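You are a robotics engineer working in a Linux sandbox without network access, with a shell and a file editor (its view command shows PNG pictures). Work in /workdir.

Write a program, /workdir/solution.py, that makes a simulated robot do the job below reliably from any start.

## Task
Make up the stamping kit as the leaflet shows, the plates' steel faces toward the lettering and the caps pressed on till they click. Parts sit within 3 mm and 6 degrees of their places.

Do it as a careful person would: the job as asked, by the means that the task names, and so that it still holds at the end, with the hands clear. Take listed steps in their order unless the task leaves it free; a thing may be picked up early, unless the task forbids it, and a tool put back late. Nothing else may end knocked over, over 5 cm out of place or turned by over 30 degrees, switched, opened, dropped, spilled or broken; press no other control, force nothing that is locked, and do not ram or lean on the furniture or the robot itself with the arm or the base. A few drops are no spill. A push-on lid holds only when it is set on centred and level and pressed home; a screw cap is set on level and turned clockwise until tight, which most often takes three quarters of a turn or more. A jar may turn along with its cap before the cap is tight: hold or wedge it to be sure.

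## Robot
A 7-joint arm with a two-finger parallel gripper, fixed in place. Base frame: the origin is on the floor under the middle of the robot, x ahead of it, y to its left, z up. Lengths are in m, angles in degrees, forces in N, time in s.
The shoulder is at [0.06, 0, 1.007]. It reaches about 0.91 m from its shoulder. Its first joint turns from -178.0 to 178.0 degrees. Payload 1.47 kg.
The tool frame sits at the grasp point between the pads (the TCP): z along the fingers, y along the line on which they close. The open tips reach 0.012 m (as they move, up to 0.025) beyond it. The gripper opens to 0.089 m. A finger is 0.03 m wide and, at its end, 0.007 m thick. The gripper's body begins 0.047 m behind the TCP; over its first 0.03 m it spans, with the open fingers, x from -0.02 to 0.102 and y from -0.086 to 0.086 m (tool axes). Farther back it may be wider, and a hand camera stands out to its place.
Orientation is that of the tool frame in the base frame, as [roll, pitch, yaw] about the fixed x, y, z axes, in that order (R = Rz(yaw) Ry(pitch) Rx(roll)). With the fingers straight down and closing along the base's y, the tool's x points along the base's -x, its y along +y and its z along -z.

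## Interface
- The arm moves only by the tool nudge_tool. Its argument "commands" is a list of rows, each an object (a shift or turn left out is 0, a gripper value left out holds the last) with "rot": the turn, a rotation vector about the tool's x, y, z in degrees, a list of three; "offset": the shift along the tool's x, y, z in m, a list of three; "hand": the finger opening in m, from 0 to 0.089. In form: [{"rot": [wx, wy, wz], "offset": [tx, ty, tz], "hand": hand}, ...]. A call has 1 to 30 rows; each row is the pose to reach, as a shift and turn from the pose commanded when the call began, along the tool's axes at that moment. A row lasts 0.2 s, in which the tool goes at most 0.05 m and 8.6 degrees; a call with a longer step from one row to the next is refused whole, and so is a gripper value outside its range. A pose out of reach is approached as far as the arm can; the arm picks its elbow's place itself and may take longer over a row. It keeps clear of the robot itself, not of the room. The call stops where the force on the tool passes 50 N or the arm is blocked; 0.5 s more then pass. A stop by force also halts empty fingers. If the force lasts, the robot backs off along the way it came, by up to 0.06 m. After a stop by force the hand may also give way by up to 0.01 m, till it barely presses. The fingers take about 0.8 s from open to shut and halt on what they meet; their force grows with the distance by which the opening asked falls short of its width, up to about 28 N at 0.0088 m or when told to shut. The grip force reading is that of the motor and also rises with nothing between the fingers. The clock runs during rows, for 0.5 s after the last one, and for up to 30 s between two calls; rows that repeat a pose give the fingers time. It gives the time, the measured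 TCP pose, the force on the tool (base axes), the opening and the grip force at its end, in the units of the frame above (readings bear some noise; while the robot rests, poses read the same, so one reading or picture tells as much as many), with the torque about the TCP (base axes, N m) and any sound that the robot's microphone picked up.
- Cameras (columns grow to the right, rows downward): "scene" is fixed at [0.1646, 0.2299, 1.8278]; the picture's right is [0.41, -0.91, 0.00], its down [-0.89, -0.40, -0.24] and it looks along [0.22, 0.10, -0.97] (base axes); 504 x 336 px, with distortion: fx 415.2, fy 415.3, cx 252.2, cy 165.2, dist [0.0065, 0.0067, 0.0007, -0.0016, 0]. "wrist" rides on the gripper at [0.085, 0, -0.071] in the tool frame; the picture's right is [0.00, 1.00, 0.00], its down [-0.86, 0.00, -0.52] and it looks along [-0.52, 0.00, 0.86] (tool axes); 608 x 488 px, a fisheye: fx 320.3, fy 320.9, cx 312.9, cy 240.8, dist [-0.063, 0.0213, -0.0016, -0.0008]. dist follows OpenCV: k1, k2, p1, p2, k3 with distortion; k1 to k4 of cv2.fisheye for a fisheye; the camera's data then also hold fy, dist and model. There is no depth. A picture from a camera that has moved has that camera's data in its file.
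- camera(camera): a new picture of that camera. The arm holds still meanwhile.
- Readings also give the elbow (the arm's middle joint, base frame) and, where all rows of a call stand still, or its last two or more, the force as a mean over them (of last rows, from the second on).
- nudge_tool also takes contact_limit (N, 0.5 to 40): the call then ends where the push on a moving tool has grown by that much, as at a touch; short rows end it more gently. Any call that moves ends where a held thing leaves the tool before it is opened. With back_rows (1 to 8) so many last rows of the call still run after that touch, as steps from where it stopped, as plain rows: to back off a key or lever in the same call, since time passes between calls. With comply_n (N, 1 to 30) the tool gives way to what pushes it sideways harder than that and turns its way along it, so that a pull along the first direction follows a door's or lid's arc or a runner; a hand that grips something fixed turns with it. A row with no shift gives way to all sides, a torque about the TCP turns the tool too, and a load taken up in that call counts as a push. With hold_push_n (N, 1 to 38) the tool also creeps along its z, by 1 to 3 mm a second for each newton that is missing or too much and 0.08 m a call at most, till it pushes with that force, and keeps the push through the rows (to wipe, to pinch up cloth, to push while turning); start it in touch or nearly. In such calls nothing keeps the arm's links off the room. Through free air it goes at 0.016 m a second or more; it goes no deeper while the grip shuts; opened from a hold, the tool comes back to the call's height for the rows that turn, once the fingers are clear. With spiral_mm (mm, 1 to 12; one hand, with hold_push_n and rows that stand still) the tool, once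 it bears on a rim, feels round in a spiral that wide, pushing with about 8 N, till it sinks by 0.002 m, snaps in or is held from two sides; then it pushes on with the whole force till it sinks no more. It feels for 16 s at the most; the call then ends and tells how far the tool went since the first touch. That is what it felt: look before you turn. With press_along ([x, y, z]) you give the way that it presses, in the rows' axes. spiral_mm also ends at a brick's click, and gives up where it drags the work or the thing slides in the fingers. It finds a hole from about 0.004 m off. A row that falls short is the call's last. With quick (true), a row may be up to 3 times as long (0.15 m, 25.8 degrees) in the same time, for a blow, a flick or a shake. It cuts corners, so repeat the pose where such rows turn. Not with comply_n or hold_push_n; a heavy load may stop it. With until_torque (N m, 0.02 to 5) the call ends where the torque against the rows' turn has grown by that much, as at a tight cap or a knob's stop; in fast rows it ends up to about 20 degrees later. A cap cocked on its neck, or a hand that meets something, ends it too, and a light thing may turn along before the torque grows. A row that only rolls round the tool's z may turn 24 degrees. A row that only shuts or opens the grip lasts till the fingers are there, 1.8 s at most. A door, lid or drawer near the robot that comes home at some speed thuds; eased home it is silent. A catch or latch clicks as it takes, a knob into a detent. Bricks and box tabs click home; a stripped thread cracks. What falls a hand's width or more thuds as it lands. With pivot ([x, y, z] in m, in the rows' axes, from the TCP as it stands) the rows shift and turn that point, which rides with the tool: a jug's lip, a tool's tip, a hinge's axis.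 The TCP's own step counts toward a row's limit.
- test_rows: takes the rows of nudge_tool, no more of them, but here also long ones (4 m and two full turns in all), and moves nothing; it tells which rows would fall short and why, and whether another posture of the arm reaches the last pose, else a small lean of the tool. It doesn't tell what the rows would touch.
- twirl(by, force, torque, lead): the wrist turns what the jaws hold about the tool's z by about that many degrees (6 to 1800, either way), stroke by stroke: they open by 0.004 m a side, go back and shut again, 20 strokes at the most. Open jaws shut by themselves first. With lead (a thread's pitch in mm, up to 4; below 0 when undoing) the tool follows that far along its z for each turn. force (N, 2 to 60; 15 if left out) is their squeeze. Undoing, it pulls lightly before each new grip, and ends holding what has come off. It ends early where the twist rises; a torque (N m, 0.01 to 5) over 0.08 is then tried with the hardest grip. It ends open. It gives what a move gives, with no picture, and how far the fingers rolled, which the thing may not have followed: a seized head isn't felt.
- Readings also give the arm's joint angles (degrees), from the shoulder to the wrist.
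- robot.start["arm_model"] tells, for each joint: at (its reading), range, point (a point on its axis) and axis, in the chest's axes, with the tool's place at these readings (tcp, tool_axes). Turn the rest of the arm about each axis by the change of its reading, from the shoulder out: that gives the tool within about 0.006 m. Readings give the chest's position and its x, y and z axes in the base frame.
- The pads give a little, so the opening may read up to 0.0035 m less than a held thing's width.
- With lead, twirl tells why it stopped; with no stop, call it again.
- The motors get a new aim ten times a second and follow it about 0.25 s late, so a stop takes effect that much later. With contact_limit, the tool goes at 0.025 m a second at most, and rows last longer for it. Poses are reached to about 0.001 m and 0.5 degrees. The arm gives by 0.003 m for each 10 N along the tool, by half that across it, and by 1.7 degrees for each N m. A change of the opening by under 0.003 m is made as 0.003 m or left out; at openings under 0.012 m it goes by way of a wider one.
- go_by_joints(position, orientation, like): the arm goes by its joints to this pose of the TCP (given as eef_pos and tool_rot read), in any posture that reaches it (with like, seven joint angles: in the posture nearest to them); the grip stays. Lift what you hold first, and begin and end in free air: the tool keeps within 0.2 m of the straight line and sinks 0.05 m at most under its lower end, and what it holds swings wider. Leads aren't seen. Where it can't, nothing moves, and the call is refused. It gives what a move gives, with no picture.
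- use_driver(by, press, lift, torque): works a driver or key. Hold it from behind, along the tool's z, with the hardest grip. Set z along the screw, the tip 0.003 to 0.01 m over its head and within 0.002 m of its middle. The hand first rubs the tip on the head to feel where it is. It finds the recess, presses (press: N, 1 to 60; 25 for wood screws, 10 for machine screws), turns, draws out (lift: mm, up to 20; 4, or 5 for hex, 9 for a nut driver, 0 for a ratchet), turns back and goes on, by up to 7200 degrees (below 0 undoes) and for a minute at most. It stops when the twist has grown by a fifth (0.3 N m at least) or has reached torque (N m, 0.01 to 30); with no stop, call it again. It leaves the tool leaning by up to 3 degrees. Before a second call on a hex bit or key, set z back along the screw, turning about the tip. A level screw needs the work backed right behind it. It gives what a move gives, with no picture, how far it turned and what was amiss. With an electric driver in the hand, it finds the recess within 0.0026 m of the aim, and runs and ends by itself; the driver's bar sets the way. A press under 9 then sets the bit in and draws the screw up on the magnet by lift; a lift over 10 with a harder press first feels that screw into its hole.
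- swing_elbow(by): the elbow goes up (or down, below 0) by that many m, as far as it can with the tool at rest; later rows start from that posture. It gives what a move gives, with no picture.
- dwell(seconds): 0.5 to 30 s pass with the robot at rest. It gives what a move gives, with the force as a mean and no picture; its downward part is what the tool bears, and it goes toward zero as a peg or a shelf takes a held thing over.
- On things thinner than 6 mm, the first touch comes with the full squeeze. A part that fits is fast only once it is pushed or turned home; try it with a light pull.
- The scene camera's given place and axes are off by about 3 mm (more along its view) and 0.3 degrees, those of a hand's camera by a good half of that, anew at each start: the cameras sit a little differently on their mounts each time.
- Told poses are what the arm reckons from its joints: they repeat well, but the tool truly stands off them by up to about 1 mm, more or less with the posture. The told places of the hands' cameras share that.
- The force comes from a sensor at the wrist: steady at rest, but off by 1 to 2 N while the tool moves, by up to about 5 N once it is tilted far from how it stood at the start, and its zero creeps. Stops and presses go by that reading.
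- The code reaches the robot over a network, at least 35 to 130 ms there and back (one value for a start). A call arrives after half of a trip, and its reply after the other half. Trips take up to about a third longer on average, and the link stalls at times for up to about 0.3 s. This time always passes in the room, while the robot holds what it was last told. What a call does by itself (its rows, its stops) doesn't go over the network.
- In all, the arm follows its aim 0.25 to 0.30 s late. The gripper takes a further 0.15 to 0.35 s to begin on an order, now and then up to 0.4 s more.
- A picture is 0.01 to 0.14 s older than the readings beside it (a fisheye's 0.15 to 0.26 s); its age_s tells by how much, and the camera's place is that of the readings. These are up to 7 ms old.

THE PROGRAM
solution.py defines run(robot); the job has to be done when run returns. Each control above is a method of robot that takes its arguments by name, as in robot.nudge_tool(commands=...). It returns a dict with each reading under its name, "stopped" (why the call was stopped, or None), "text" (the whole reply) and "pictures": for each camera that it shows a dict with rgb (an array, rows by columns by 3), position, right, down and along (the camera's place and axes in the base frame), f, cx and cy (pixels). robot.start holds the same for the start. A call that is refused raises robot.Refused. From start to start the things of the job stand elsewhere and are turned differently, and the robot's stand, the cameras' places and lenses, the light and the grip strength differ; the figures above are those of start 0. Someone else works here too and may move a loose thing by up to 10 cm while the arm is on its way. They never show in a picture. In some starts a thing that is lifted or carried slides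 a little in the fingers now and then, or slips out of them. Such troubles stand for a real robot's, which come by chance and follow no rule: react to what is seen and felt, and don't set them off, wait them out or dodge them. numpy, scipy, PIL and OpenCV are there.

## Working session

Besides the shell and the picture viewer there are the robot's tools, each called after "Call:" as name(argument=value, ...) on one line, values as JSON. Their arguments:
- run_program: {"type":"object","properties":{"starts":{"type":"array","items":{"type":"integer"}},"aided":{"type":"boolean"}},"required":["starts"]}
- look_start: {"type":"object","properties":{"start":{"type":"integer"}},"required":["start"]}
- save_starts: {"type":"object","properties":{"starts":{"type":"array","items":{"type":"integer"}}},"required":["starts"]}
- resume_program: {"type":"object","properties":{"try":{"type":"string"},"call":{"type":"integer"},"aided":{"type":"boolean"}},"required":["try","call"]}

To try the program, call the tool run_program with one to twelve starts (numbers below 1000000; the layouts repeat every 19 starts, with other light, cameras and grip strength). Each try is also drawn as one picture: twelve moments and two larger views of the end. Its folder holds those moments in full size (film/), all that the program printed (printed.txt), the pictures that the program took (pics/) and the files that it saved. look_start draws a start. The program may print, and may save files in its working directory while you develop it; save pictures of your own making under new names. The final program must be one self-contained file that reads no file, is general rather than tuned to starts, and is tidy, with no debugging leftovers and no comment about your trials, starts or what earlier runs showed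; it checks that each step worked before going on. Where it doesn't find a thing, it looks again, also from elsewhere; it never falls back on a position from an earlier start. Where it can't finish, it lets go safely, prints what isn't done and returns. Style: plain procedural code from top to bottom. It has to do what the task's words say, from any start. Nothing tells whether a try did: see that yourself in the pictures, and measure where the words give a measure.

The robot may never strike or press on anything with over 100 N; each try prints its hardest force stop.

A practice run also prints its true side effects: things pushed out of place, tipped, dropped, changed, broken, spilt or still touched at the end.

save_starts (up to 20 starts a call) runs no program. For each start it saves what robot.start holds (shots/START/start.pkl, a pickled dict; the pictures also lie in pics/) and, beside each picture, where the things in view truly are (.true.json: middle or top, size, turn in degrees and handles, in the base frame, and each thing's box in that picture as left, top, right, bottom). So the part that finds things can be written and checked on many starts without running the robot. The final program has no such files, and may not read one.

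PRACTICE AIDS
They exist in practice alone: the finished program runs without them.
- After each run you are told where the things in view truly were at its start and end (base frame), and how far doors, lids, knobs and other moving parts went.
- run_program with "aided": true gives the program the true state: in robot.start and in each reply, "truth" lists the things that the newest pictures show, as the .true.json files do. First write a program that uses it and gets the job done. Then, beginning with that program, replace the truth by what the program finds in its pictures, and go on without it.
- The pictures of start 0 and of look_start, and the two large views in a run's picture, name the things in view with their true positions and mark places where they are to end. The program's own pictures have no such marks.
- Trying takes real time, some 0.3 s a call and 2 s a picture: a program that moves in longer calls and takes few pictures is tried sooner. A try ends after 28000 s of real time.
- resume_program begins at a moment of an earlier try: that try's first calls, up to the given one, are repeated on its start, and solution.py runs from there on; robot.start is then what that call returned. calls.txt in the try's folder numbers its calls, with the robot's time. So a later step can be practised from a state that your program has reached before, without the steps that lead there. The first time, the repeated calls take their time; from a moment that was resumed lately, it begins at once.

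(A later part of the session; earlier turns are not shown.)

View /tmp/a.png

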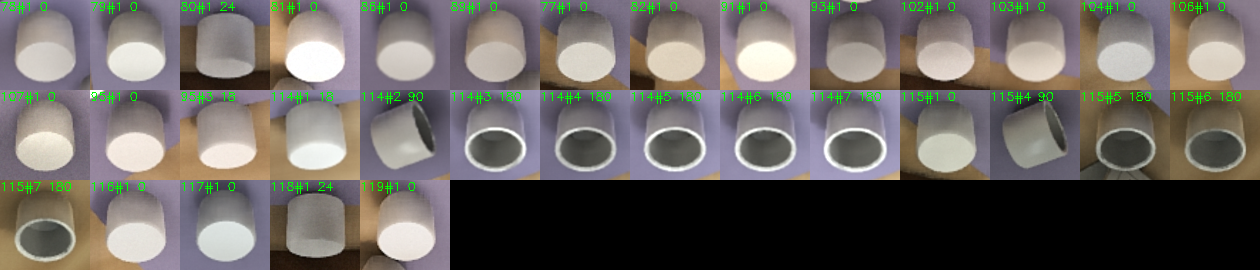

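```bash
cd /workdir && wc -l src/*.py && cat src/a_head.py src/b_see.py
```

```text
  213 src/a_head.py
  205 src/b_see.py
  273 src/c_find.py
  310 src/d_plan.py
  166 src/e_move.py
  358 src/f_job.py
 1525 total
"""Makes up the stamping kit: finds the parts with the hand camera and sets them into the caddy."""
from itertools import islice

import cv2
import numpy as np
from scipy import ndimage
from scipy.spatial.transform import Rotation

UP = np.array([0.0, 0.0, 1.0])
TIP = 0.0245            # reach of the nearly shut finger tips beyond the TCP
PAD = 0.016             # half of a finger's width
WIDE = 0.089            # full opening
SPARES = ((0.015, 0), (0.009, 2))           # how much wider than a part the fingers open, and what that costs a plan
CAMERA = np.array([0.085, 0.0, -0.070])     # hand camera in the tool frame
CAMERA_AXIS = np.array([-0.517, 0.0, 0.856])

# Sizes of the kit's things. Round parts: sections of (colour, [(height, radius), ...]); None is the part's own colour.
TABLE_HEIGHTS = (0.75, 0.71, 0.79, 0.67, 0.83)      # where the search for the table top begins
CADDY = np.array([0.304, 0.160, 0.030])
DEPTH = 0.016           # of the caddy's holes and slots
LEAFLET = np.array([0.420, 0.003, 0.297])
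LEAFLET_LEAN = 30.0
MAT = 0.008
RACK = np.array([0.150, 0.038, 0.014])      # the piece of the rack round one slot
MATS = np.array([[0.250, 0.190, MAT], [0.200, 0.190, MAT]])
FLAT = {"plate": np.array([0.125, 0.003, 0.074]), "scraper": np.array([0.080, 0.002, 0.050])}
BAND = 0.011            # a plate's y axis points to its coloured back; over the steel face there is a coloured band
FLIPS = np.array([np.diag(signs) for signs in ((1, 1, 1), (-1, -1, 1), (1, -1, -1), (-1, 1, -1))], float)
ROUND = {
    "barrel": [(None, [(0, 0.0156), (0.0012, 0.0168), (0.0327, 0.0169)]), ("steel", [(0.0327, 0.0171), (0.040, 0.0156)])],
    "head": [(None, [(0, 0.0106), (0.0012, 0.0115), (0.0105, 0.0115)]),
             (None, [(0.0105, 0.0135), (0.0195, 0.0136), (0.0235, 0.0117), (0.026, 0.006)])],
    "cap": [(None, [(0, 0.0173), (0.0012, 0.0181), (0.028, 0.0181)])],
    "polish": [(None, [(0, 0.0105), (0.002, 0.0133), (0.0264, 0.0133), (0.031, 0.010), (0.0317, 0.007)]),
               ("black", [(0.0317, 0.0076), (0.058, 0.0076)])],
}

# The leaflet's steps in order: kind, colour and place in the caddy's frame (x to the holes' end, lettering on -y).
KIT = [("barrel", "teal", 0.0241, 0.042), ("barrel", "purple", 0.0743, 0.042), ("barrel", "pink", 0.1243, 0.042),
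       ("head", "rose", 0.0241, 0.042), ("head", "rose", 0.0743, 0.042), ("head", "rose", 0.1243, 0.042),
       ("cap", "white", 0.0241, 0.042), ("cap", "white", 0.0743, 0.042), ("cap", "white", 0.1243, 0.042),
       ("polish", "white", 0.0043, -0.042), ("polish", "gold", 0.0454, -0.042),
       ("polish", "red", 0.0864, -0.042), ("polish", "green", 0.1274, -0.042),
       ("plate", "blue", -0.075, 0.060), ("plate", "gold", -0.075, 0.028), ("plate", "red", -0.075, -0.0043),
       ("scraper", "orange", -0.090, -0.0466)]
OPENING = {"barrel": 0.0183, "polish": 0.0148, "plate": (0.0641, 0.0026), "scraper": (0.0416, 0.002)}

# For each kind: how high it sits over the holes' floor, how far it sinks in, and for seating a round one the height of
# the finger tips over its foot and its width there.
SEATING = {"barrel": (0, DEPTH, 0.020, 0.034), "head": (0.030, 0.010, 0.0115, 0.027), "cap": (0.032, 0.023, 0.008, 0.036),
           "polish": (0, DEPTH, 0.036, 0.015), "plate": (0, DEPTH), "scraper": (0, DEPTH)}
# Heights and widths at which a round part can be held at any angle.
WAISTS = {"barrel": [(0.019, 0.034)], "head": [(0.0143, 0.027)], "cap": [(0.015, 0.036)],
          "polish": [(0.018, 0.027), (0.046, 0.015)]}
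# The hand behind the fingers as boxes (centre, size) in the tool frame: palm, body, plug, camera, strut and wrist.
HAND = [((0, 0, -0.065), (0.048, 0.104, 0.036)), ((0, 0, -0.130), (0.080, 0.104, 0.100)),
        ((-0.046, 0, -0.101), (0.032, 0.050, 0.046)), ((0.091, 0, -0.083), (0.042, 0.034, 0.040)),
        ((0.060, 0, -0.112), (0.060, 0.030, 0.040)), ((0, 0, -0.260), (0.130, 0.130, 0.160))]
JOINTS = np.array([[-170, -110, -170, 12, -160, -80, -152], [170, 110, 170, 170, 160, 165, 152]])   # working range

# Colours as log(red/green), log(blue/green), log(brightness); then the spreads: along a direction (degrees) of the
# first two, across it, and of the brightness.
COLOURS = {
    "table": (0.22, -0.39, 4.85, -62, 0.060, 0.020, 0.30),
    "mat": (0.08, 0.12, 4.95, 70, 0.035, 0.020, 0.30),
    "caddy": (0.25, -0.22, 4.55, -48, 0.090, 0.022, 0.28),
    "black": (0.12, -0.04, 3.50, -65, 0.130, 0.070, 0.28),
    "grey": (0.04, -0.06, 4.40, -55, 0.055, 0.025, 0.30),
    "white": (0.05, -0.08, 5.25, -55, 0.055, 0.022, 0.28),
    "rose": (0.22, -0.08, 5.20, -30, 0.055, 0.035, 0.25),
    "pink": (0.60, 0.15, 4.70, -70, 0.100, 0.085, 0.28),
    "teal": (-0.72, 0.03, 4.40, 3, 0.280, 0.050, 0.30),
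    "purple": (0.47, 0.67, 4.35, 55, 0.200, 0.060, 0.30),
    "red": (1.20, 0.18, 4.25, 17, 0.270, 0.130, 0.30),
    "green": (-0.47, -0.47, 4.15, 42, 0.250, 0.080, 0.30),
    "gold": (0.36, -1.50, 4.60, -88, 0.400, 0.070, 0.35),
    "blue": (-0.33, 0.67, 4.40, -55, 0.200, 0.090, 0.30),
    "orange": (0.82, -0.80, 4.70, -65, 0.180, 0.060, 0.30),
}

CELL = 0.004            # of the grid on which the table is mapped
GRID = np.dstack(np.meshgrid(np.arange(-0.3, 1.2, CELL), np.arange(-1.0, 1.2, CELL), indexing="ij"))

arm = {}        # the robot, its model and its last readings
world = {}      # what has been seen: caddy, leaflet, mats, parts, walls


# ---------------------------------------------------------------- geometry

def unit(v):
    return v / np.maximum(np.linalg.norm(v, axis=-1, keepdims=True), 1e-12)


def turn(axes, angles):
    return Rotation.from_euler(axes, angles, degrees=True).as_matrix()


def bearing(v):
    return np.degrees(np.arctan2(v[..., 1], v[..., 0]))


def angle(a, b):
    return np.degrees(np.arccos(np.clip(np.sum(a * b, -1), -1, 1)))


def tool_frame(heading, lean=0.0):
    """Fingers down with the camera on the side of heading; lean swings the tips toward that side."""
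    return turn("yz", np.stack(np.broadcast_arrays(-lean, heading), -1)) @ np.diag([1.0, -1.0, -1.0])


def turn_between(a, b):
    """The turn from frame a to frame b as a rotation vector on a's axes, in degrees."""
    return Rotation.from_matrix(np.swapaxes(a, -1, -2) @ b).as_rotvec(degrees=True)


def combinations(*choices):
    return np.array(np.meshgrid(*choices, indexing="ij"), float).reshape(len(choices), -1)


def block(p, R, size, **more):
    return {"p": np.array(p, float), "R": R, "size": np.array(size, float), **more}


def box(p, R, size, colour):
    return block(p, R, size, sections=[(corners(size), colour)])


def corners(size):
    return (np.indices((2, 2, 2)).reshape(3, -1).T - 0.5) * size


def placed(thing, points):
    return thing["p"] + points @ thing["R"].T


def foot(part):
    """The height of a part's lowest point."""
    return min(placed(part, points)[:, 2].min() for points, _ in part["sections"])


def tilt(part):
    return angle(part["R"][:, 2], UP)


def ring(radius, height, count=32):
    a = np.arange(count) * 2 * np.pi / count
    return np.c_[radius * np.cos(a), radius * np.sin(a), np.full(count, height)]


def new_part(kind, colour, p, R):
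    """A part with its outline as convex sections, each a point cloud with a colour."""
    if kind in FLAT:
        return dict(box(p, R, FLAT[kind], colour), kind=kind, colour=colour)
    height, radius = np.max([point for _, profile in ROUND[kind] for point in profile], 0)
    sections = [(np.vstack([ring(r, h - height / 2) for h, r in profile]), own or colour) for own, profile in ROUND[kind]]
    return block(p, R, [2 * radius, 2 * radius, height], kind=kind, colour=colour, sections=sections)


def name_of(part):
    return part["kind"], part["colour"]


def known_parts():
    return world["parts"] + list(world["set"].values())


def new_caddy(p, R):
    sections = [(corners(CADDY), "caddy")]
    for kind, _, x, y in KIT:
        if kind in OPENING:
            rim = corners([*OPENING[kind], 0])[::2] * 2 if kind in FLAT else ring(OPENING[kind], 0)
            sections.append((rim + [x, y, CADDY[2] / 2], "dark"))
    return block(p, R, CADDY, sections=sections)


def tip_reach(gap):
    return -0.030 + np.sqrt(0.055 ** 2 - (gap / 2 - 0.009) ** 2)


def finger_blocks(gap):
    """Pads, their backings and the links of both fingers, in the tool frame."""
    g, tip = gap / 2, tip_reach(gap)
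    blocks = []
    for side in (1, -1):
        blocks.append(block([0, side * (g + 0.0037), tip - 0.020], np.eye(3), [2 * PAD, 0.0074, 0.040]))
        blocks.append(block([0, side * (g + 0.011), tip - 0.033], np.eye(3), [0.016, 0.007, 0.034]))
        knuckle, root = np.array([0, side * (g + 0.016), tip - 0.044]), np.array([0, side * 0.040, -0.062])
        blocks.append(block(knuckle, np.eye(3), [0.030, 0.022, 0.020]))
        blocks.append(block((knuckle + root) / 2 + [0, side * 0.010, -0.006], np.eye(3), [0.030, 0.040, 0.030]))
    return blocks


def spacing(thing, places):
    """Signed distance of places (x, y) from the footprint of a thing."""
    R, size = thing["R"], thing["size"]
    way = unit(R[:2, 2] if thing.get("kind") in ROUND and abs(R[2, 2]) < 0.999 else R[:2, 0])
    axes = np.array([way, [-way[1], way[0]]]).T
    beyond = abs((places - thing["p"][:2]) @ axes) - abs(axes.T @ R[:2]) @ size / 2
    return np.linalg.norm(np.maximum(beyond, 0), axis=-1) + np.minimum(beyond.max(-1), 0)


def hidden(points, eye, things):
    """Which points have one of the things' boxes between them and the eye."""
    covered, things = np.zeros(len(points), bool), list(things)
    if len(things) and len(points):
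        frames, half = np.array([t["R"] for t in things]), np.array([t["size"] for t in things])[:, None] / 2
        start = (eye - np.array([t["p"] for t in things]))[:, None] @ frames
        way = (points - eye) @ frames + 1e-12
        near, far = (-half - start) / way, (half - start) / way
        enter, leave = np.minimum(near, far).max(2), np.maximum(near, far).min(2)
        covered = ((enter < leave) & (enter < 0.985) & (leave > 0)).any(0)
    return covered


# ---------------------------------------------------------------- pictures

def project(view, points):
    d = (points - view["eye"]) @ view["axes"].T
    r = np.hypot(d[..., 0], d[..., 1]) + 1e-12
    t = np.minimum(np.arctan2(r, d[..., 2]), 1.4)
    return d[..., :2] * (t * np.polyval(view["lens"], t * t) / r)[..., None] * view["f"] + view["centre"]


def sample(image, pixels):
    """An image's values between its pixels; one that is kept in bytes gives shares from 0 to 1."""
    flat = pixels.reshape(len(pixels), -1, 2).astype(np.float32)
    values = cv2.remap(image, flat, None, cv2.INTER_LINEAR).reshape(pixels.shape[:-1] + image.shape[2:])
    return values / np.float32(255) if image.dtype == np.uint8 else values


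def features(x):
    return np.stack([np.log(x[..., 0] / x[..., 1]), np.log(x[..., 2] / x[..., 1]), np.log(x.mean(-1))], -1)


def classify(rgb, clipped):
    """How likely each pixel shows each colour. A clipped channel counts as bright as the colour would have it."""
    x, bright, likely = features(rgb + 10), clipped.any(2), {}
    lit, cut = rgb[bright] + 10, clipped[bright]
    for name, (u, v, light, way, along, across, spread) in COLOURS.items():
        hue = np.exp([u, 0, v])
        x[bright] = features(lit + cut * (hue * (lit / hue).max(1, keepdims=True) - lit))
        miss = (x - np.float32([u, v, light])) @ np.float32(turn("z", way) / [along, across, spread])
        likely[name] = (1 + (miss ** 2).sum(2) / 6) ** -4.5 / (along * across * spread) ** 0.5
    total = sum(likely.values()) + 1e-3
    likely["white"] += clipped.min(2) * total
    likely["rose"] += 0.3 * likely["caddy"]
    likely["ground"] = likely["table"] + likely["mat"]
    likely["steel"] = likely["white"] + likely["grey"] + likely["black"]
    return {name: np.uint8(255 * np.minimum(value / total, 1) + 0.5) for name, value in likely.items()}


def balance(rgb, gain, tint):
    """Channel gains that give the table and the mats their usual brightness and, with tint, their usual colour."""
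    pixels = rgb[::4, ::4].reshape(-1, 3)
    usual = np.array([COLOURS["table"][:3], COLOURS["mat"][:3]])
    for width in (0.08, 0.06, 0.04, 0.03, 0.03, 0.02, 0.02) if tint else (0.03, 0.03):
        miss = features(pixels * gain + 10)[:, None] - usual
        weight = np.exp(-0.5 * ((miss / [width, width, 0.5]) ** 2).sum(2)) * [1, 4]
        u, v, light = (miss * weight[..., None]).sum((0, 1)) / (weight.sum() + 100)
        gain = gain * np.exp(-light - tint * np.array([u, 0, v]))
    return gain


def remount(view):
    """Sets the view's camera as it truly sits on the hand."""
    view["eye"] = view["told"][0] + view["R"] @ world["mount"][:3]
    view["axes"] = view["told"][1:] @ Rotation.from_rotvec(view["R"] @ world["mount"][3:]).as_matrix().T


def new_view(picture, p, R, gap):
    """A picture of the hand camera with its balanced colours, their classes and the pixels that the hand leaves free."""
    view = {"told": np.array([picture[name] for name in ("position", "right", "down", "along")], float), "p": p, "R": R,
            "f": np.array([picture["f"], picture["fy"]]), "centre": np.array([picture["cx"], picture["cy"]]),
            "lens": np.r_[np.array(picture["dist"])[3::-1], 1.0]}
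    remount(view)
    raw = cv2.GaussianBlur(picture["rgb"].astype(np.float32), (0, 0), 0.7)
    rows, columns = np.indices(raw.shape[:2]) - view["centre"][::-1, None, None]
    free = 255 * np.uint8((np.hypot(rows, columns) < 1.02 * view["f"][0]) & (rows < 0.57 * view["f"][1]))
    for piece in finger_blocks(gap):
        outline = project(view, p + placed(piece, corners(piece["size"])) @ R.T)
        cv2.fillConvexPoly(free, cv2.convexHull(outline.round().astype(np.int32)), 0)
    view["free"] = cv2.erode(free, np.ones((5, 5)), borderValue=0)
    usable = (view["free"] > 0) & (raw.max(2) < 245)
    gain = balance(raw * usable[..., None], world.get("gain", np.ones(3)), "gain" not in world)
    world.setdefault("gain", gain)
    rgb = raw * gain.astype(np.float32)
    view["image"] = np.dstack([rgb.mean(2), 2 * (rgb[..., ::2] - rgb[..., 1:2])])
    view["is"] = classify(rgb, np.clip((raw - 240) / 10, 0, 1))
    return view


def hulls(view, thing):
    """Each section's silhouette as a loop of points in space, the nearest section first."""
    found = []
    for points, colour in thing["sections"]:
        points = placed(thing, points)
        ahead = unit(unit(points - view["eye"]).mean(0))
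        right = unit(np.cross([0.36, 0.48, 0.8], ahead))
        d = (points - view["eye"]) @ np.array([right, np.cross(ahead, right), ahead]).T
        order = cv2.convexHull(np.float32(1000 * d[:, :2] / np.maximum(d[:, 2:], 1e-3)), returnPoints=False)[:, 0]
        found.append((np.linalg.norm(points.mean(0) - view["eye"]), points[order], colour))
    return [entry[1:] for entry in sorted(found, key=lambda entry: entry[0])]


def outline(view, thing):
    """Points along the visible edges of a thing, with their directions and the colour on their inner side."""
    if "edges" in thing:
        return [(placed(thing, thing["edges"][0]), thing["edges"][1] @ thing["R"].T, "dark")]
    loops, edges = hulls(view, thing), []
    for k, (loop, colour) in enumerate(loops):
        way = np.roll(loop, -1, 0) - loop
        counts = np.ceil(np.linalg.norm(way, axis=1) / (0.004 if colour != "caddy" else 0.008)).astype(int)
        side = np.repeat(np.arange(len(loop)), counts)
        share = (np.arange(len(side)) - (np.cumsum(counts) - counts)[side] + 0.5) / counts[side]
        points, keep = loop[side] + share[:, None] * way[side], np.ones(len(side), bool)
        for j, (other, other_colour) in enumerate(loops):
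            if "kind" in thing and (j < k or (j > k and other_colour == colour)):
                walls = unit(np.cross(other - view["eye"], np.roll(other, -1, 0) - other))
                keep &= ((points - view["eye"]) @ walls.T).min(1) < -0.0001
        edges.append((points[keep], unit(way[side][keep]), colour))
    return edges


def find_edges(view, points, ways, colour, reach):
    """Searches across each edge point; gives pixels per metre along the search, the edge's offset and its weight."""
    pixels = project(view, points + 1e-4 * np.vstack([np.zeros(3), np.eye(3)])[:, None])
    slope = (pixels[1:] - pixels[0]).transpose(1, 2, 0) / 1e-4
    along = unit((slope @ ways[..., None])[..., 0])
    outward = along[:, ::-1] * [1, -1]
    steps = np.arange(-reach - 3, reach + 3.1, 0.5)
    line = pixels[0][:, None] + steps[:, None] * outward[:, None]
    image = (sample(view["image"], line + 0.7 * along[:, None]) + sample(view["image"], line - 0.7 * along[:, None])) / 2
    jump = image[:, 8:-4] - image[:, 4:-8]
    level = (image[:, 8:-4, 0] + image[:, 4:-8, 0]) / 2 + 30
    if colour == "dark":
        strength, fitting = np.maximum(jump[..., 0], 0), np.ones_like(level)
    else:
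        own, ground = (ndimage.uniform_filter1d(sample(view["is"][name], line), 5, axis=1) for name in (colour, "ground"))
        strength = np.linalg.norm(jump, axis=2)
        fitting = own[:, 2:-10] - own[:, 10:-2]
        fitting += (ground[:, 10:-2] - ground[:, 2:-10]) * (0.1 + 0.4 * abs(own[:, :-12]) ** 0.25)
        fitting = np.clip(fitting + 0.1, 0.02, 1)
    steps, rows = steps[6:-6], np.arange(len(points))
    merit = np.sqrt(strength / level) * fitting * (1 - 0.3 * (steps / reach) ** 2)
    best = np.clip(merit.argmax(1), 2, len(steps) - 3)
    best += strength[rows[:, None], best[:, None] + [-1, 0, 1]].argmax(1) - 1
    a, b, c = strength[rows[:, None], best[:, None] + [-1, 0, 1]].T
    offset = steps[best] + 0.5 * np.clip(0.5 * (a - c) / np.minimum(a - 2 * b + c, -1e-6), -1, 1)
    weight = np.clip(b / level[rows, best] / 0.12 - 0.2, 0, 1) * np.minimum(2 * fitting[rows, best], 1)
    return (outward[:, None] @ slope)[:, 0], offset, weight, sample(view["free"], pixels[0]) > 0.99


def measure(view, thing, reach, others=()):
    """A row for each visible edge point of a thing: the point, the pixels per metre across it, its offset and weight."""
    rows = [np.zeros((0, 8))]
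    for points, ways, colour in outline(view, thing):
        if len(points):
            slope, offset, weight, free = find_edges(view, points, ways, colour, reach)
            rows.append(np.c_[points, slope, offset, weight][(free | ("edges" in thing)) & ~hidden(points, view["eye"], others)])
    return np.vstack(rows)


def solve(slopes, offsets, weights, spreads, x, reach):
    """The step from x that best explains the offsets, with little regard for those that don't agree with the rest."""
    stiffness, step = 1 / (spreads + 1e-7) ** 2, np.zeros(len(x))
    for scale in (0.6, 0.4, 0.25, 0.2):
        weight = weights / (1 + ((offsets - slopes @ step) / (scale * reach + 0.2)) ** 2)
        step = np.linalg.solve(slopes.T * weight @ slopes + np.diag(stiffness), slopes.T * weight @ offsets - stiffness * x)
    return step


def fit(thing, views, slack, reaches, others=()):
    """Moves a copy of the thing onto its edges in the views. slack: likely shifts (m) and turns (deg) on its own axes.

    The copy's "match" is the share of its visible outline that lies on an edge, "seen" the count of visible points."""
    moved, x = dict(thing), np.zeros(6)
    for reach in reaches:
        rows = np.vstack([measure(view, moved, reach, others) for view in views])
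        if len(rows) < 8:
            return dict(moved, match=0.0, seen=0)
        slopes = np.c_[rows[:, 3:6] @ thing["R"], np.cross(rows[:, :3] - moved["p"], rows[:, 3:6]) @ thing["R"]]
        step = solve(slopes, rows[:, 6], rows[:, 7], slack * np.repeat([1, np.pi / 180], 3), x, reach)
        x += step
        moved.update(p=thing["p"] + thing["R"] @ x[:3], R=thing["R"] @ Rotation.from_rotvec(x[3:]).as_matrix(),
                     match=np.mean(rows[:, 7] * np.exp(-((rows[:, 6] - slopes @ step) / (0.5 * reach)) ** 2)), seen=len(rows))
    return moved


def finger_edges():
    """Points along the outline of the open fingers, and their directions, in the tool frame."""
    g = WIDE / 2 - 0.0001
    lines = [((0.0101, g, 0.00844), (-0.0119, g, 0.00844)), ((-0.0145, g, 0.0045), (-0.0145, g, -0.0245)),
             ((0.0136, g + 0.0057, 0.00996), (0.0136, g + 0.0033, 0.00996)),
             ((0.0151, g + 0.0075, -0.0045), (0.0151, g + 0.0075, 0.0055)),
             ((0.0071, g + 0.0145, -0.0225), (0.0071, g + 0.0145, -0.0085))]
    points = np.vstack([np.linspace(a, b, 10) for a, b in lines])
    ways = -np.repeat([unit(np.subtract(b, a)) for a, b in lines], 10, 0)
    return np.vstack([points, points * [1, -1, 1]]), np.vstack([ways, ways * [-1, 1, -1]])


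def calibrate(views, reaches, caddy=None):
    """Finds how the camera sits on the hand from the open fingers and, if given, the caddy, whose pose it refines."""
    spreads = np.r_[np.full(3, 0.0017), np.full(3, 0.003), np.ones(4)]
    for reach in reaches:
        rows = []
        for view in views:
            fingers = {"p": view["p"], "R": view["R"], "edges": finger_edges()}
            for thing, weight in [(fingers, 15 / len(views))] + [(caddy, 1)] * bool(caddy):
                points, slope, offsets, weights = np.split(measure(view, thing, reach), [3, 6, 7], 1)
                own = np.c_[slope, np.cross(points - thing["p"], slope)[:, 2]] * (thing is caddy)
                rows.append(np.c_[-slope @ view["R"], np.cross(slope, points - view["eye"]) @ view["R"], own, offsets, weights * weight])
        rows = np.vstack(rows)
        step = solve(rows[:, :10], rows[:, 10], rows[:, 11], spreads, np.r_[world["mount"], np.zeros(4)], reach)
        world["mount"] = world["mount"] + step[:6]
        for view in views:
            remount(view)
        if caddy:
            caddy.update(p=caddy["p"] + step[6:9], R=turn("z", np.degrees(step[9])) @ caddy["R"])
```

```bash
cd /workdir && cat src/c_find.py
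```

```text
# ---------------------------------------------------------------- finding things

def frame_on(axis):
    side = unit(np.cross(axis, [0.6, 0.8, 0.0]) if abs(axis[2]) > 0.999 else np.cross(UP, axis))
    return np.array([np.cross(side, axis), side, axis]).T


def blob_centre(views, colour, guess):
    """The point where the lines of sight to the patch of that colour nearest to the guess meet."""
    offsets = np.array([(a, b) for a in range(-8, 9) for b in range(-8, 9) if a * a + b * b <= 64]) * 0.003
    for _ in range(6):
        normal, pull = 0.02 * np.eye(3), np.zeros(3)
        for view in views:
            across = frame_on(unit(guess - view["eye"]))[:, :2]
            pixels = project(view, guess + offsets @ across.T)
            weight = sample(view["is"][colour], pixels) * sample(view["free"], pixels)
            normal += weight.mean() * across @ across.T
            pull += across @ (weight @ offsets) / len(weight)
        guess = guess + np.linalg.solve(normal, pull)
    return guess


def pose_round(kind, colour, guess, views, others):
    """Fits a round part that may stand, lie, lean or be upside down near the guess."""
    centre = blob_centre(views, colour, guess)
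    scale = 0.2 / min(np.linalg.norm(view["eye"] - centre) for view in views)
    axes = [UP, -UP] + [turn("yz", [tilt, h]) @ UP for tilt, step in ((90, 45), (45, 60)) for h in range(0, 360, step)]
    tries = []
    for axis in axes if kind != "cap" else axes[:1] + axes[2:6] + axes[10:]:
        part = new_part(kind, colour, centre, frame_on(axis))
        part["p"] = centre + axis * {"polish": 0.013, "barrel": 0.005}.get(kind, 0)
        tries.append(fit(part, views, [0.006] * 3 + [20, 20, 0], [round(r * scale) + 2 for r in (9, 6, 3)], others))
    tries.sort(key=lambda part: -part["match"])
    tries = [fit(part, views, [0.006] * 3 + [20, 20, 0], (5, 4, 3, 2, 2), others) for part in tries[:5]]
    best = max(tries, key=lambda part: part["match"])
    if kind == "cap" and best["R"][2, 2] < 0:
        best["R"] = frame_on(-best["R"][:, 2])
    for part in tries:
        for end in (UP, -UP):
            if angle(part["R"][:, 2], end) < 25:
                level = fit(dict(part, R=frame_on(end)), views, [0.006] * 3 + [0] * 3, (3, 2, 2), others)
                level["match"] += 0.15 if angle(part["R"][:, 2], end) < 11 else 0.04
                best = max(best, level, key=lambda part: part["match"])
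    return best


def likeness(part, points, frames, views, others=()):
    """For poses of a flat part, how much of it the views show there, less what they show of the ground through it."""
    spots = combinations(np.linspace(-0.45, 0.45, 6), [0], (-0.42, -0.2, 0.03, 0.24, 0.43)).T * part["size"]
    cloud, total = points[:, None] + spots @ frames.transpose(0, 2, 1), 0.0
    for view in views:
        pixels, side = project(view, cloud), np.sum(unit(view["eye"] - points) * frames[:, :, 1], 1)
        own, steel, ground, caddy = (sample(view["is"][name], pixels) for name in (part["colour"], "steel", "ground", "caddy"))
        shiny = (side[:, None] < 0) & (spots[:, 2] < part["size"][2] / 2 - BAND) & (part["kind"] == "plate")
        visible = sample(view["free"], pixels) * ~hidden(cloud.reshape(-1, 3), view["eye"], others).reshape(own.shape)
        total += abs(side) * np.mean(visible * (np.where(shiny, 0.4 * steel - own, 1.5 * own - 0.4 * steel) - ground - caddy), 1)
    return total / len(views)


def search_flat(part, seeds, views):
    """The pose of a flat part that may lie or lean in any way at one of the seeds, by narrowing down random tries."""
    random = np.random.default_rng(0)
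    frames = Rotation.from_quat(random.normal(size=(24000, 4))).as_matrix()
    points = random.choice(seeds, 24000) + (frames @ (random.uniform(-0.6, 0.6, (24000, 3, 1)) * part["size"][:, None]))[..., 0]
    for spread in np.geomspace(1, 0.1, 9):
        points[:, 2] = np.maximum(points[:, 2], world["table"] + abs(frames[:, 2]) @ part["size"] / 2)
        best = np.repeat(np.argsort(-likeness(part, points, frames, views))[:int(20 + 200 * spread)], 30)
        steps = random.normal(size=(len(best), 6)) * spread * (np.arange(len(best)) % 30 > 0)[:, None]
        points, frames = points[best] + 0.009 * steps[:, :3], frames[best] @ Rotation.from_rotvec(0.2 * steps[:, 3:]).as_matrix()
    return dict(part, p=points[0], R=frames[0])


def pose_flat(part, seeds, views, others):
    """Fits a plate or the scraper where it is thought to be or else at the seeds, and tells its sides apart."""
    found = fit(part, views, [0.005, 0.005, 0.003, 3, 2, 5], (7, 5, 3, 2, 2), others)
    if found["match"] < 0.6:
        other = fit(search_flat(part, seeds, views), views, [0.004] * 3 + [4] * 3, (5, 3, 2, 2), others)
        found = other if other["match"] > found["match"] + 0.08 else found
    frames = found["R"] @ FLIPS
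    scores = likeness(part, np.tile(found["p"], (4, 1)), frames, views, others)
    scores += 0.02 * frames[:, 2, 2] + 0.002 * np.sum(frames * part["R"], (1, 2))
    return dict(found, R=frames[scores.argmax()])


def floor_plan(views, height, colours):
    """For each cell of a level grid, how surely the views show each of the colours there."""
    cells = np.dstack([GRID, np.full(GRID.shape[:2], height)])
    sums, count = {name: 0.0 for name in colours}, 0.0
    for view in views:
        pixels = project(view, cells)
        weight = sample(view["free"], pixels) * np.clip(unit(view["eye"] - cells)[..., 2] - 0.35, 0, 1)
        count = count + weight
        for name in colours:
            sums[name] = sums[name] + weight * sample(view["is"][name], pixels)
    return {name: np.float32(total / (count + 0.05)) for name, total in sums.items()}


def best_fits(plan, zones, yaws, count=1):
    """The places and yaws at which a pattern of weighted rectangles (x0, x1, y0, y1, weight) suits the plan best."""
    span, scores, found = np.arange(-62, 63) * CELL, [], []
    for yaw in yaws:
        x, y = np.moveaxis(np.dstack(np.meshgrid(span, span, indexing="ij")) @ turn("z", yaw)[:2, :2], 2, 0)
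        kernel = 0.0
        for x0, x1, y0, y1, weight in zones:
            inside = (x >= x0) & (x <= x1) & (y >= y0) & (y <= y1)
            kernel = kernel + weight * inside / inside.sum()
        scores.append(cv2.filter2D(plan, -1, np.float32(kernel), borderType=cv2.BORDER_CONSTANT))
    scores = np.array(scores)
    for _ in range(count):
        k, i, j = np.unravel_index(scores.argmax(), scores.shape)
        found.append((GRID[i, j], yaws[k]))
        scores[:, np.linalg.norm(GRID - GRID[i, j], axis=2) < 0.08] = -np.inf
    return found


def best_match(things):
    return max(things, key=lambda thing: thing["match"])


def find_caddy(views, table):
    x, y, z = CADDY / 2
    plan = floor_plan(views, table + z, ["caddy"])["caddy"]
    centre, yaw = best_fits(plan, [(-x, x, -y, y, 1.7), (-x - 0.02, x + 0.02, -y - 0.02, y + 0.02, -1)], range(0, 180, 4))[0]
    return best_match(fit(new_caddy([*centre, table + z], turn("z", yaw + flip)), views, [0.02, 0.02, 0.01, 0, 0, 5],
                          (10, 7, 5, 3, 2, 2)) for flip in (0, 180))


def find_leaflet(views):
    """The leaflet, found by the white margin along its foot; it faces the robot."""
    x, plan = LEAFLET[0] / 2, floor_plan(views, world["table"], ["white", "ground", "caddy"])
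    zones = [(-x, x, 0, 0.016, 1), (-x, x, -0.02, 0, -1), (-x - 0.04, -x, -0.01, 0.03, -0.3), (x, x + 0.04, -0.01, 0.03, -0.3)]
    near = np.linalg.norm(GRID - world["caddy"]["p"][:2], axis=2) < 0.6
    yaws, tries = bearing(world["caddy"]["p"]) + np.arange(-160, -19, 3), []
    for place, yaw in best_fits((plan["white"] - plan["ground"] - plan["caddy"]) * near, zones, yaws, 6):
        R = turn("xz", [-LEAFLET_LEAN, yaw])
        sheet = box([*place, world["table"]] + R[:, 2] * LEAFLET[2] / 2, R, LEAFLET, "white")
        tries.append(fit(sheet, views, [0.01, 0.01, 0.01, 1, 2, 3], (12, 8, 5, 3)))
        if tries[-1]["match"] > 0.7:
            break
    return best_match(tries)


def blank_leaflet(views):
    """Takes the leaflet with its printed parts out of the views."""
    rim = placed(world["leaflet"], np.array([(x, 0, z) for x in np.linspace(-0.52, 0.52, 9) for z in (-0.5, 0.52)]) * LEAFLET)
    for view in views:
        cv2.fillConvexPoly(view["free"], cv2.convexHull(project(view, rim).round().astype(np.int32)), 0)


def find_mats(views):
    """Finds the two flat mats, where the table is bare, and boxes round the other lavender things: heaps of cloth."""
    plan = floor_plan(views, world["table"] + MAT / 2, ["table", "mat"])
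    world.update(mats=[], heaps=[], bare=plan["table"] + plan["mat"])
    cover = (1 - plan["table"]) * cv2.dilate(np.float32(plan["mat"] > 0.3), np.ones((13, 13)))
    cover[spacing(world["caddy"], GRID) < 0] = 0
    for size in MATS:
        x, y, z = size / 2
        centre, yaw = best_fits(cover, [(-x, x, -y, y, 2), (-x - 0.016, x + 0.016, -y - 0.016, y + 0.016, -1.3)], range(0, 180, 3))[0]
        mat = best_match(fit(box([*centre, world["table"] + z], turn("z", yaw + more), size, "mat"), views,
                             [0.01, 0.01, 0, 0, 0, 3], (7, 4, 2, 2), [world["caddy"]]) for more in (0, 90))
        world["mats"].append(mat)
        cover[spacing(mat, GRID) < 0.02] = 0
    count, label = cv2.connectedComponents(np.uint8(cover * plan["mat"] > 0.2))
    for cells in (GRID[label == k] for k in range(1, count)):
        if len(cells) * CELL ** 2 > 0.004:
            centre, size, yaw = cv2.minAreaRect(np.float32(cells))
            world["heaps"].append(block([*centre, world["table"]], turn("z", yaw), [*np.add(size, 0.01), 0.12]))


def find_walls(views):
    """For each cell of the grid, its distance from the nearest wall."""
    plan = floor_plan(views, world["table"], ["white", "grey"])
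    solid = cv2.morphologyEx(np.uint8(plan["white"] + plan["grey"] > 0.7), cv2.MORPH_OPEN, np.ones((18, 18)))
    solid[np.linalg.norm(GRID - arm["shoulder"][:2], axis=2) < 0.45] = 0
    return np.minimum(cv2.distanceTransform(1 - solid, cv2.DIST_L2, 5) * CELL, 1.0)


def best_views(views, point, others, count):
    """The nearest views in which the point is in plain sight."""
    def remoteness(view):
        pixels = project(view, point + corners(np.full(3, 0.02)))
        blocked = 1 - sample(view["free"], pixels).mean() + hidden(point[None], view["eye"], others)[0]
        return np.linalg.norm(view["eye"] - point) + 0.5 * blocked
    return sorted(views, key=remoteness)[:count]


def credit(part):
    """How sure a fitted part is: well matched, seen enough, resting on something, and not where close looks found little."""
    rest = ground(part["p"][:2]) + CADDY[2] * (part["kind"] in FLAT or spacing(world["caddy"], part["p"][:2]) < 0.01)
    off = max(world["table"] - foot(part), foot(part) - rest) - 0.008 * (1 + (part["kind"] in FLAT))
    doubts = sum(name == name_of(part) and np.linalg.norm(p - part["p"]) < 0.03 for name, p in world["doubts"])
    return part["match"] * min(1, 0.3 + part["seen"] / 80) - np.clip(25 * off, 0, 1) - 0.12 * doubts


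def patches(views, colour, height):
    """The places at that height where a colour stands out from what is round it, the strongest first."""
    plan = floor_plan(views, world["table"] + height, [colour])[colour]
    score = cv2.GaussianBlur(plan, (0, 0), 1.5) - cv2.GaussianBlur(plan, (0, 0), 8)
    score[np.min([spacing(thing, GRID) for thing in world["mats"] + [world["caddy"]]], 0) > 0.3] = 0
    score[(world["walls"] < 0.03) | (np.linalg.norm(GRID - arm["shoulder"][:2], axis=2) < 0.2)] = 0
    score[spacing(world["leaflet"], GRID) < -0.005] = 0
    score[spacing(world["caddy"], GRID) < -0.012] *= 0.5
    for other in known_parts():
        score[spacing(other, GRID) < 0.003] = 0
    while True:
        guess = np.r_[GRID[np.unravel_index(score.argmax(), score.shape)], world["table"] + height]
        yield guess, score.max()
        score[np.linalg.norm(GRID - guess[:2], axis=2) < 0.025] = 0


def find_flat(views, kind, colour):
    """The plate or scraper of that colour; if it stands in the rack, it is found by its upper edge."""
    x, _, z = FLAT[kind] / 2
    tops = floor_plan(views, world["table"] + MAT + 2 * z - 0.004, [colour])[colour]
    yaws = bearing(world["leaflet"]["R"][:, 0]) + np.arange(-90, 90, 6)
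    centre, yaw = best_fits(tops, [(-x, x, -0.004, 0.004, 1.5), (-x - 0.02, x + 0.02, -0.016, 0.016, -1)], yaws)[0]
    seeds = [guess for height in (0.004, 0.03, 0.065) for guess, _ in islice(patches(views, colour, height), 3)]
    return pose_flat(new_part(kind, colour, [*centre, world["table"] + MAT + z], turn("z", yaw)), seeds, views, known_parts())


def find_round(views, kind, colour, count):
    """Fits round parts to the strongest patches of their colour, till that many are sure."""
    found, others = [], known_parts() + [world["caddy"]]
    for guess, strength in islice(patches(views, colour, 0.022), count + 4 + len(world["doubts"])):
        if strength > 0.08 and sum(credit(part) > 0.6 for part in found) < count:
            found.append(pose_round(kind, colour, guess, best_views(views, guess, others, 3), others))
    return found


def read_fixtures(views, table):
    """Finds the caddy on a table of about that height, then the leaflet and the walls."""
    caddy = find_caddy(views, table)
    if caddy["match"] < 0.35:
        return False
    move_caddy(caddy)
    if not world["surveys"]:
        world["table"] = caddy["p"][2] - CADDY[2] / 2
    world["leaflet"] = find_leaflet(views)
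    blank_leaflet(views)
    world["walls"] = find_walls(views)
    return world["leaflet"]["match"] > 0.35


def read_parts(views):
    """Finds the parts that are neither set nor held, and the rack that the flat ones stand in."""
    wanted = [step[:2] for k, step in enumerate(KIT) if k not in world["set"]]
    if arm["held"]:
        wanted.remove(name_of(arm["held"]))
    earlier, world["parts"] = world["parts"], []
    for name in sorted(set(wanted), key=lambda name: (name[0] in ROUND, wanted.index(name))):
        found = [find_flat(views, *name)] if name[0] in FLAT else find_round(views, *name, wanted.count(name))
        others = known_parts() + [world["caddy"]]
        found += [fit(part, best_views(views, part["p"], others, 3), [0.002] * 3 + [3, 3, 0], (4, 2, 2), others)
                  for part in earlier if name_of(part) == name]
        for part in sorted(found, key=credit, reverse=True):
            apart = all(np.linalg.norm(part["p"] - other["p"]) > 0.02 for other in known_parts())
            if name in wanted and apart and credit(part) > 0.2:
                world["parts"].append(part)
                wanted.remove(name)
    slots = [block([*part["p"][:2], world["table"] + MAT + RACK[2] / 2], turn("z", bearing(part["R"][:, 0])), RACK)
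             for part in world["parts"] if part["kind"] in FLAT and spacing(world["mats"][0], part["p"][:2]) < 0
             and tilt(part) < 15 and foot(part) < world["table"] + MAT + 0.009]
    world["rack"] = slots + [old for old in world["rack"] if all(spacing(slot, old["p"][:2]) > 0 for slot in slots)]


def move_caddy(caddy):
    """Takes the caddy's new pose, and carries the parts that are set in it along."""
    for part in world["set"].values():
        part["p"] = placed(caddy, (part["p"] - world["caddy"]["p"]) @ world["caddy"]["R"])
        part["R"] = caddy["R"] @ world["caddy"]["R"].T @ part["R"]
    world["caddy"] = caddy
```

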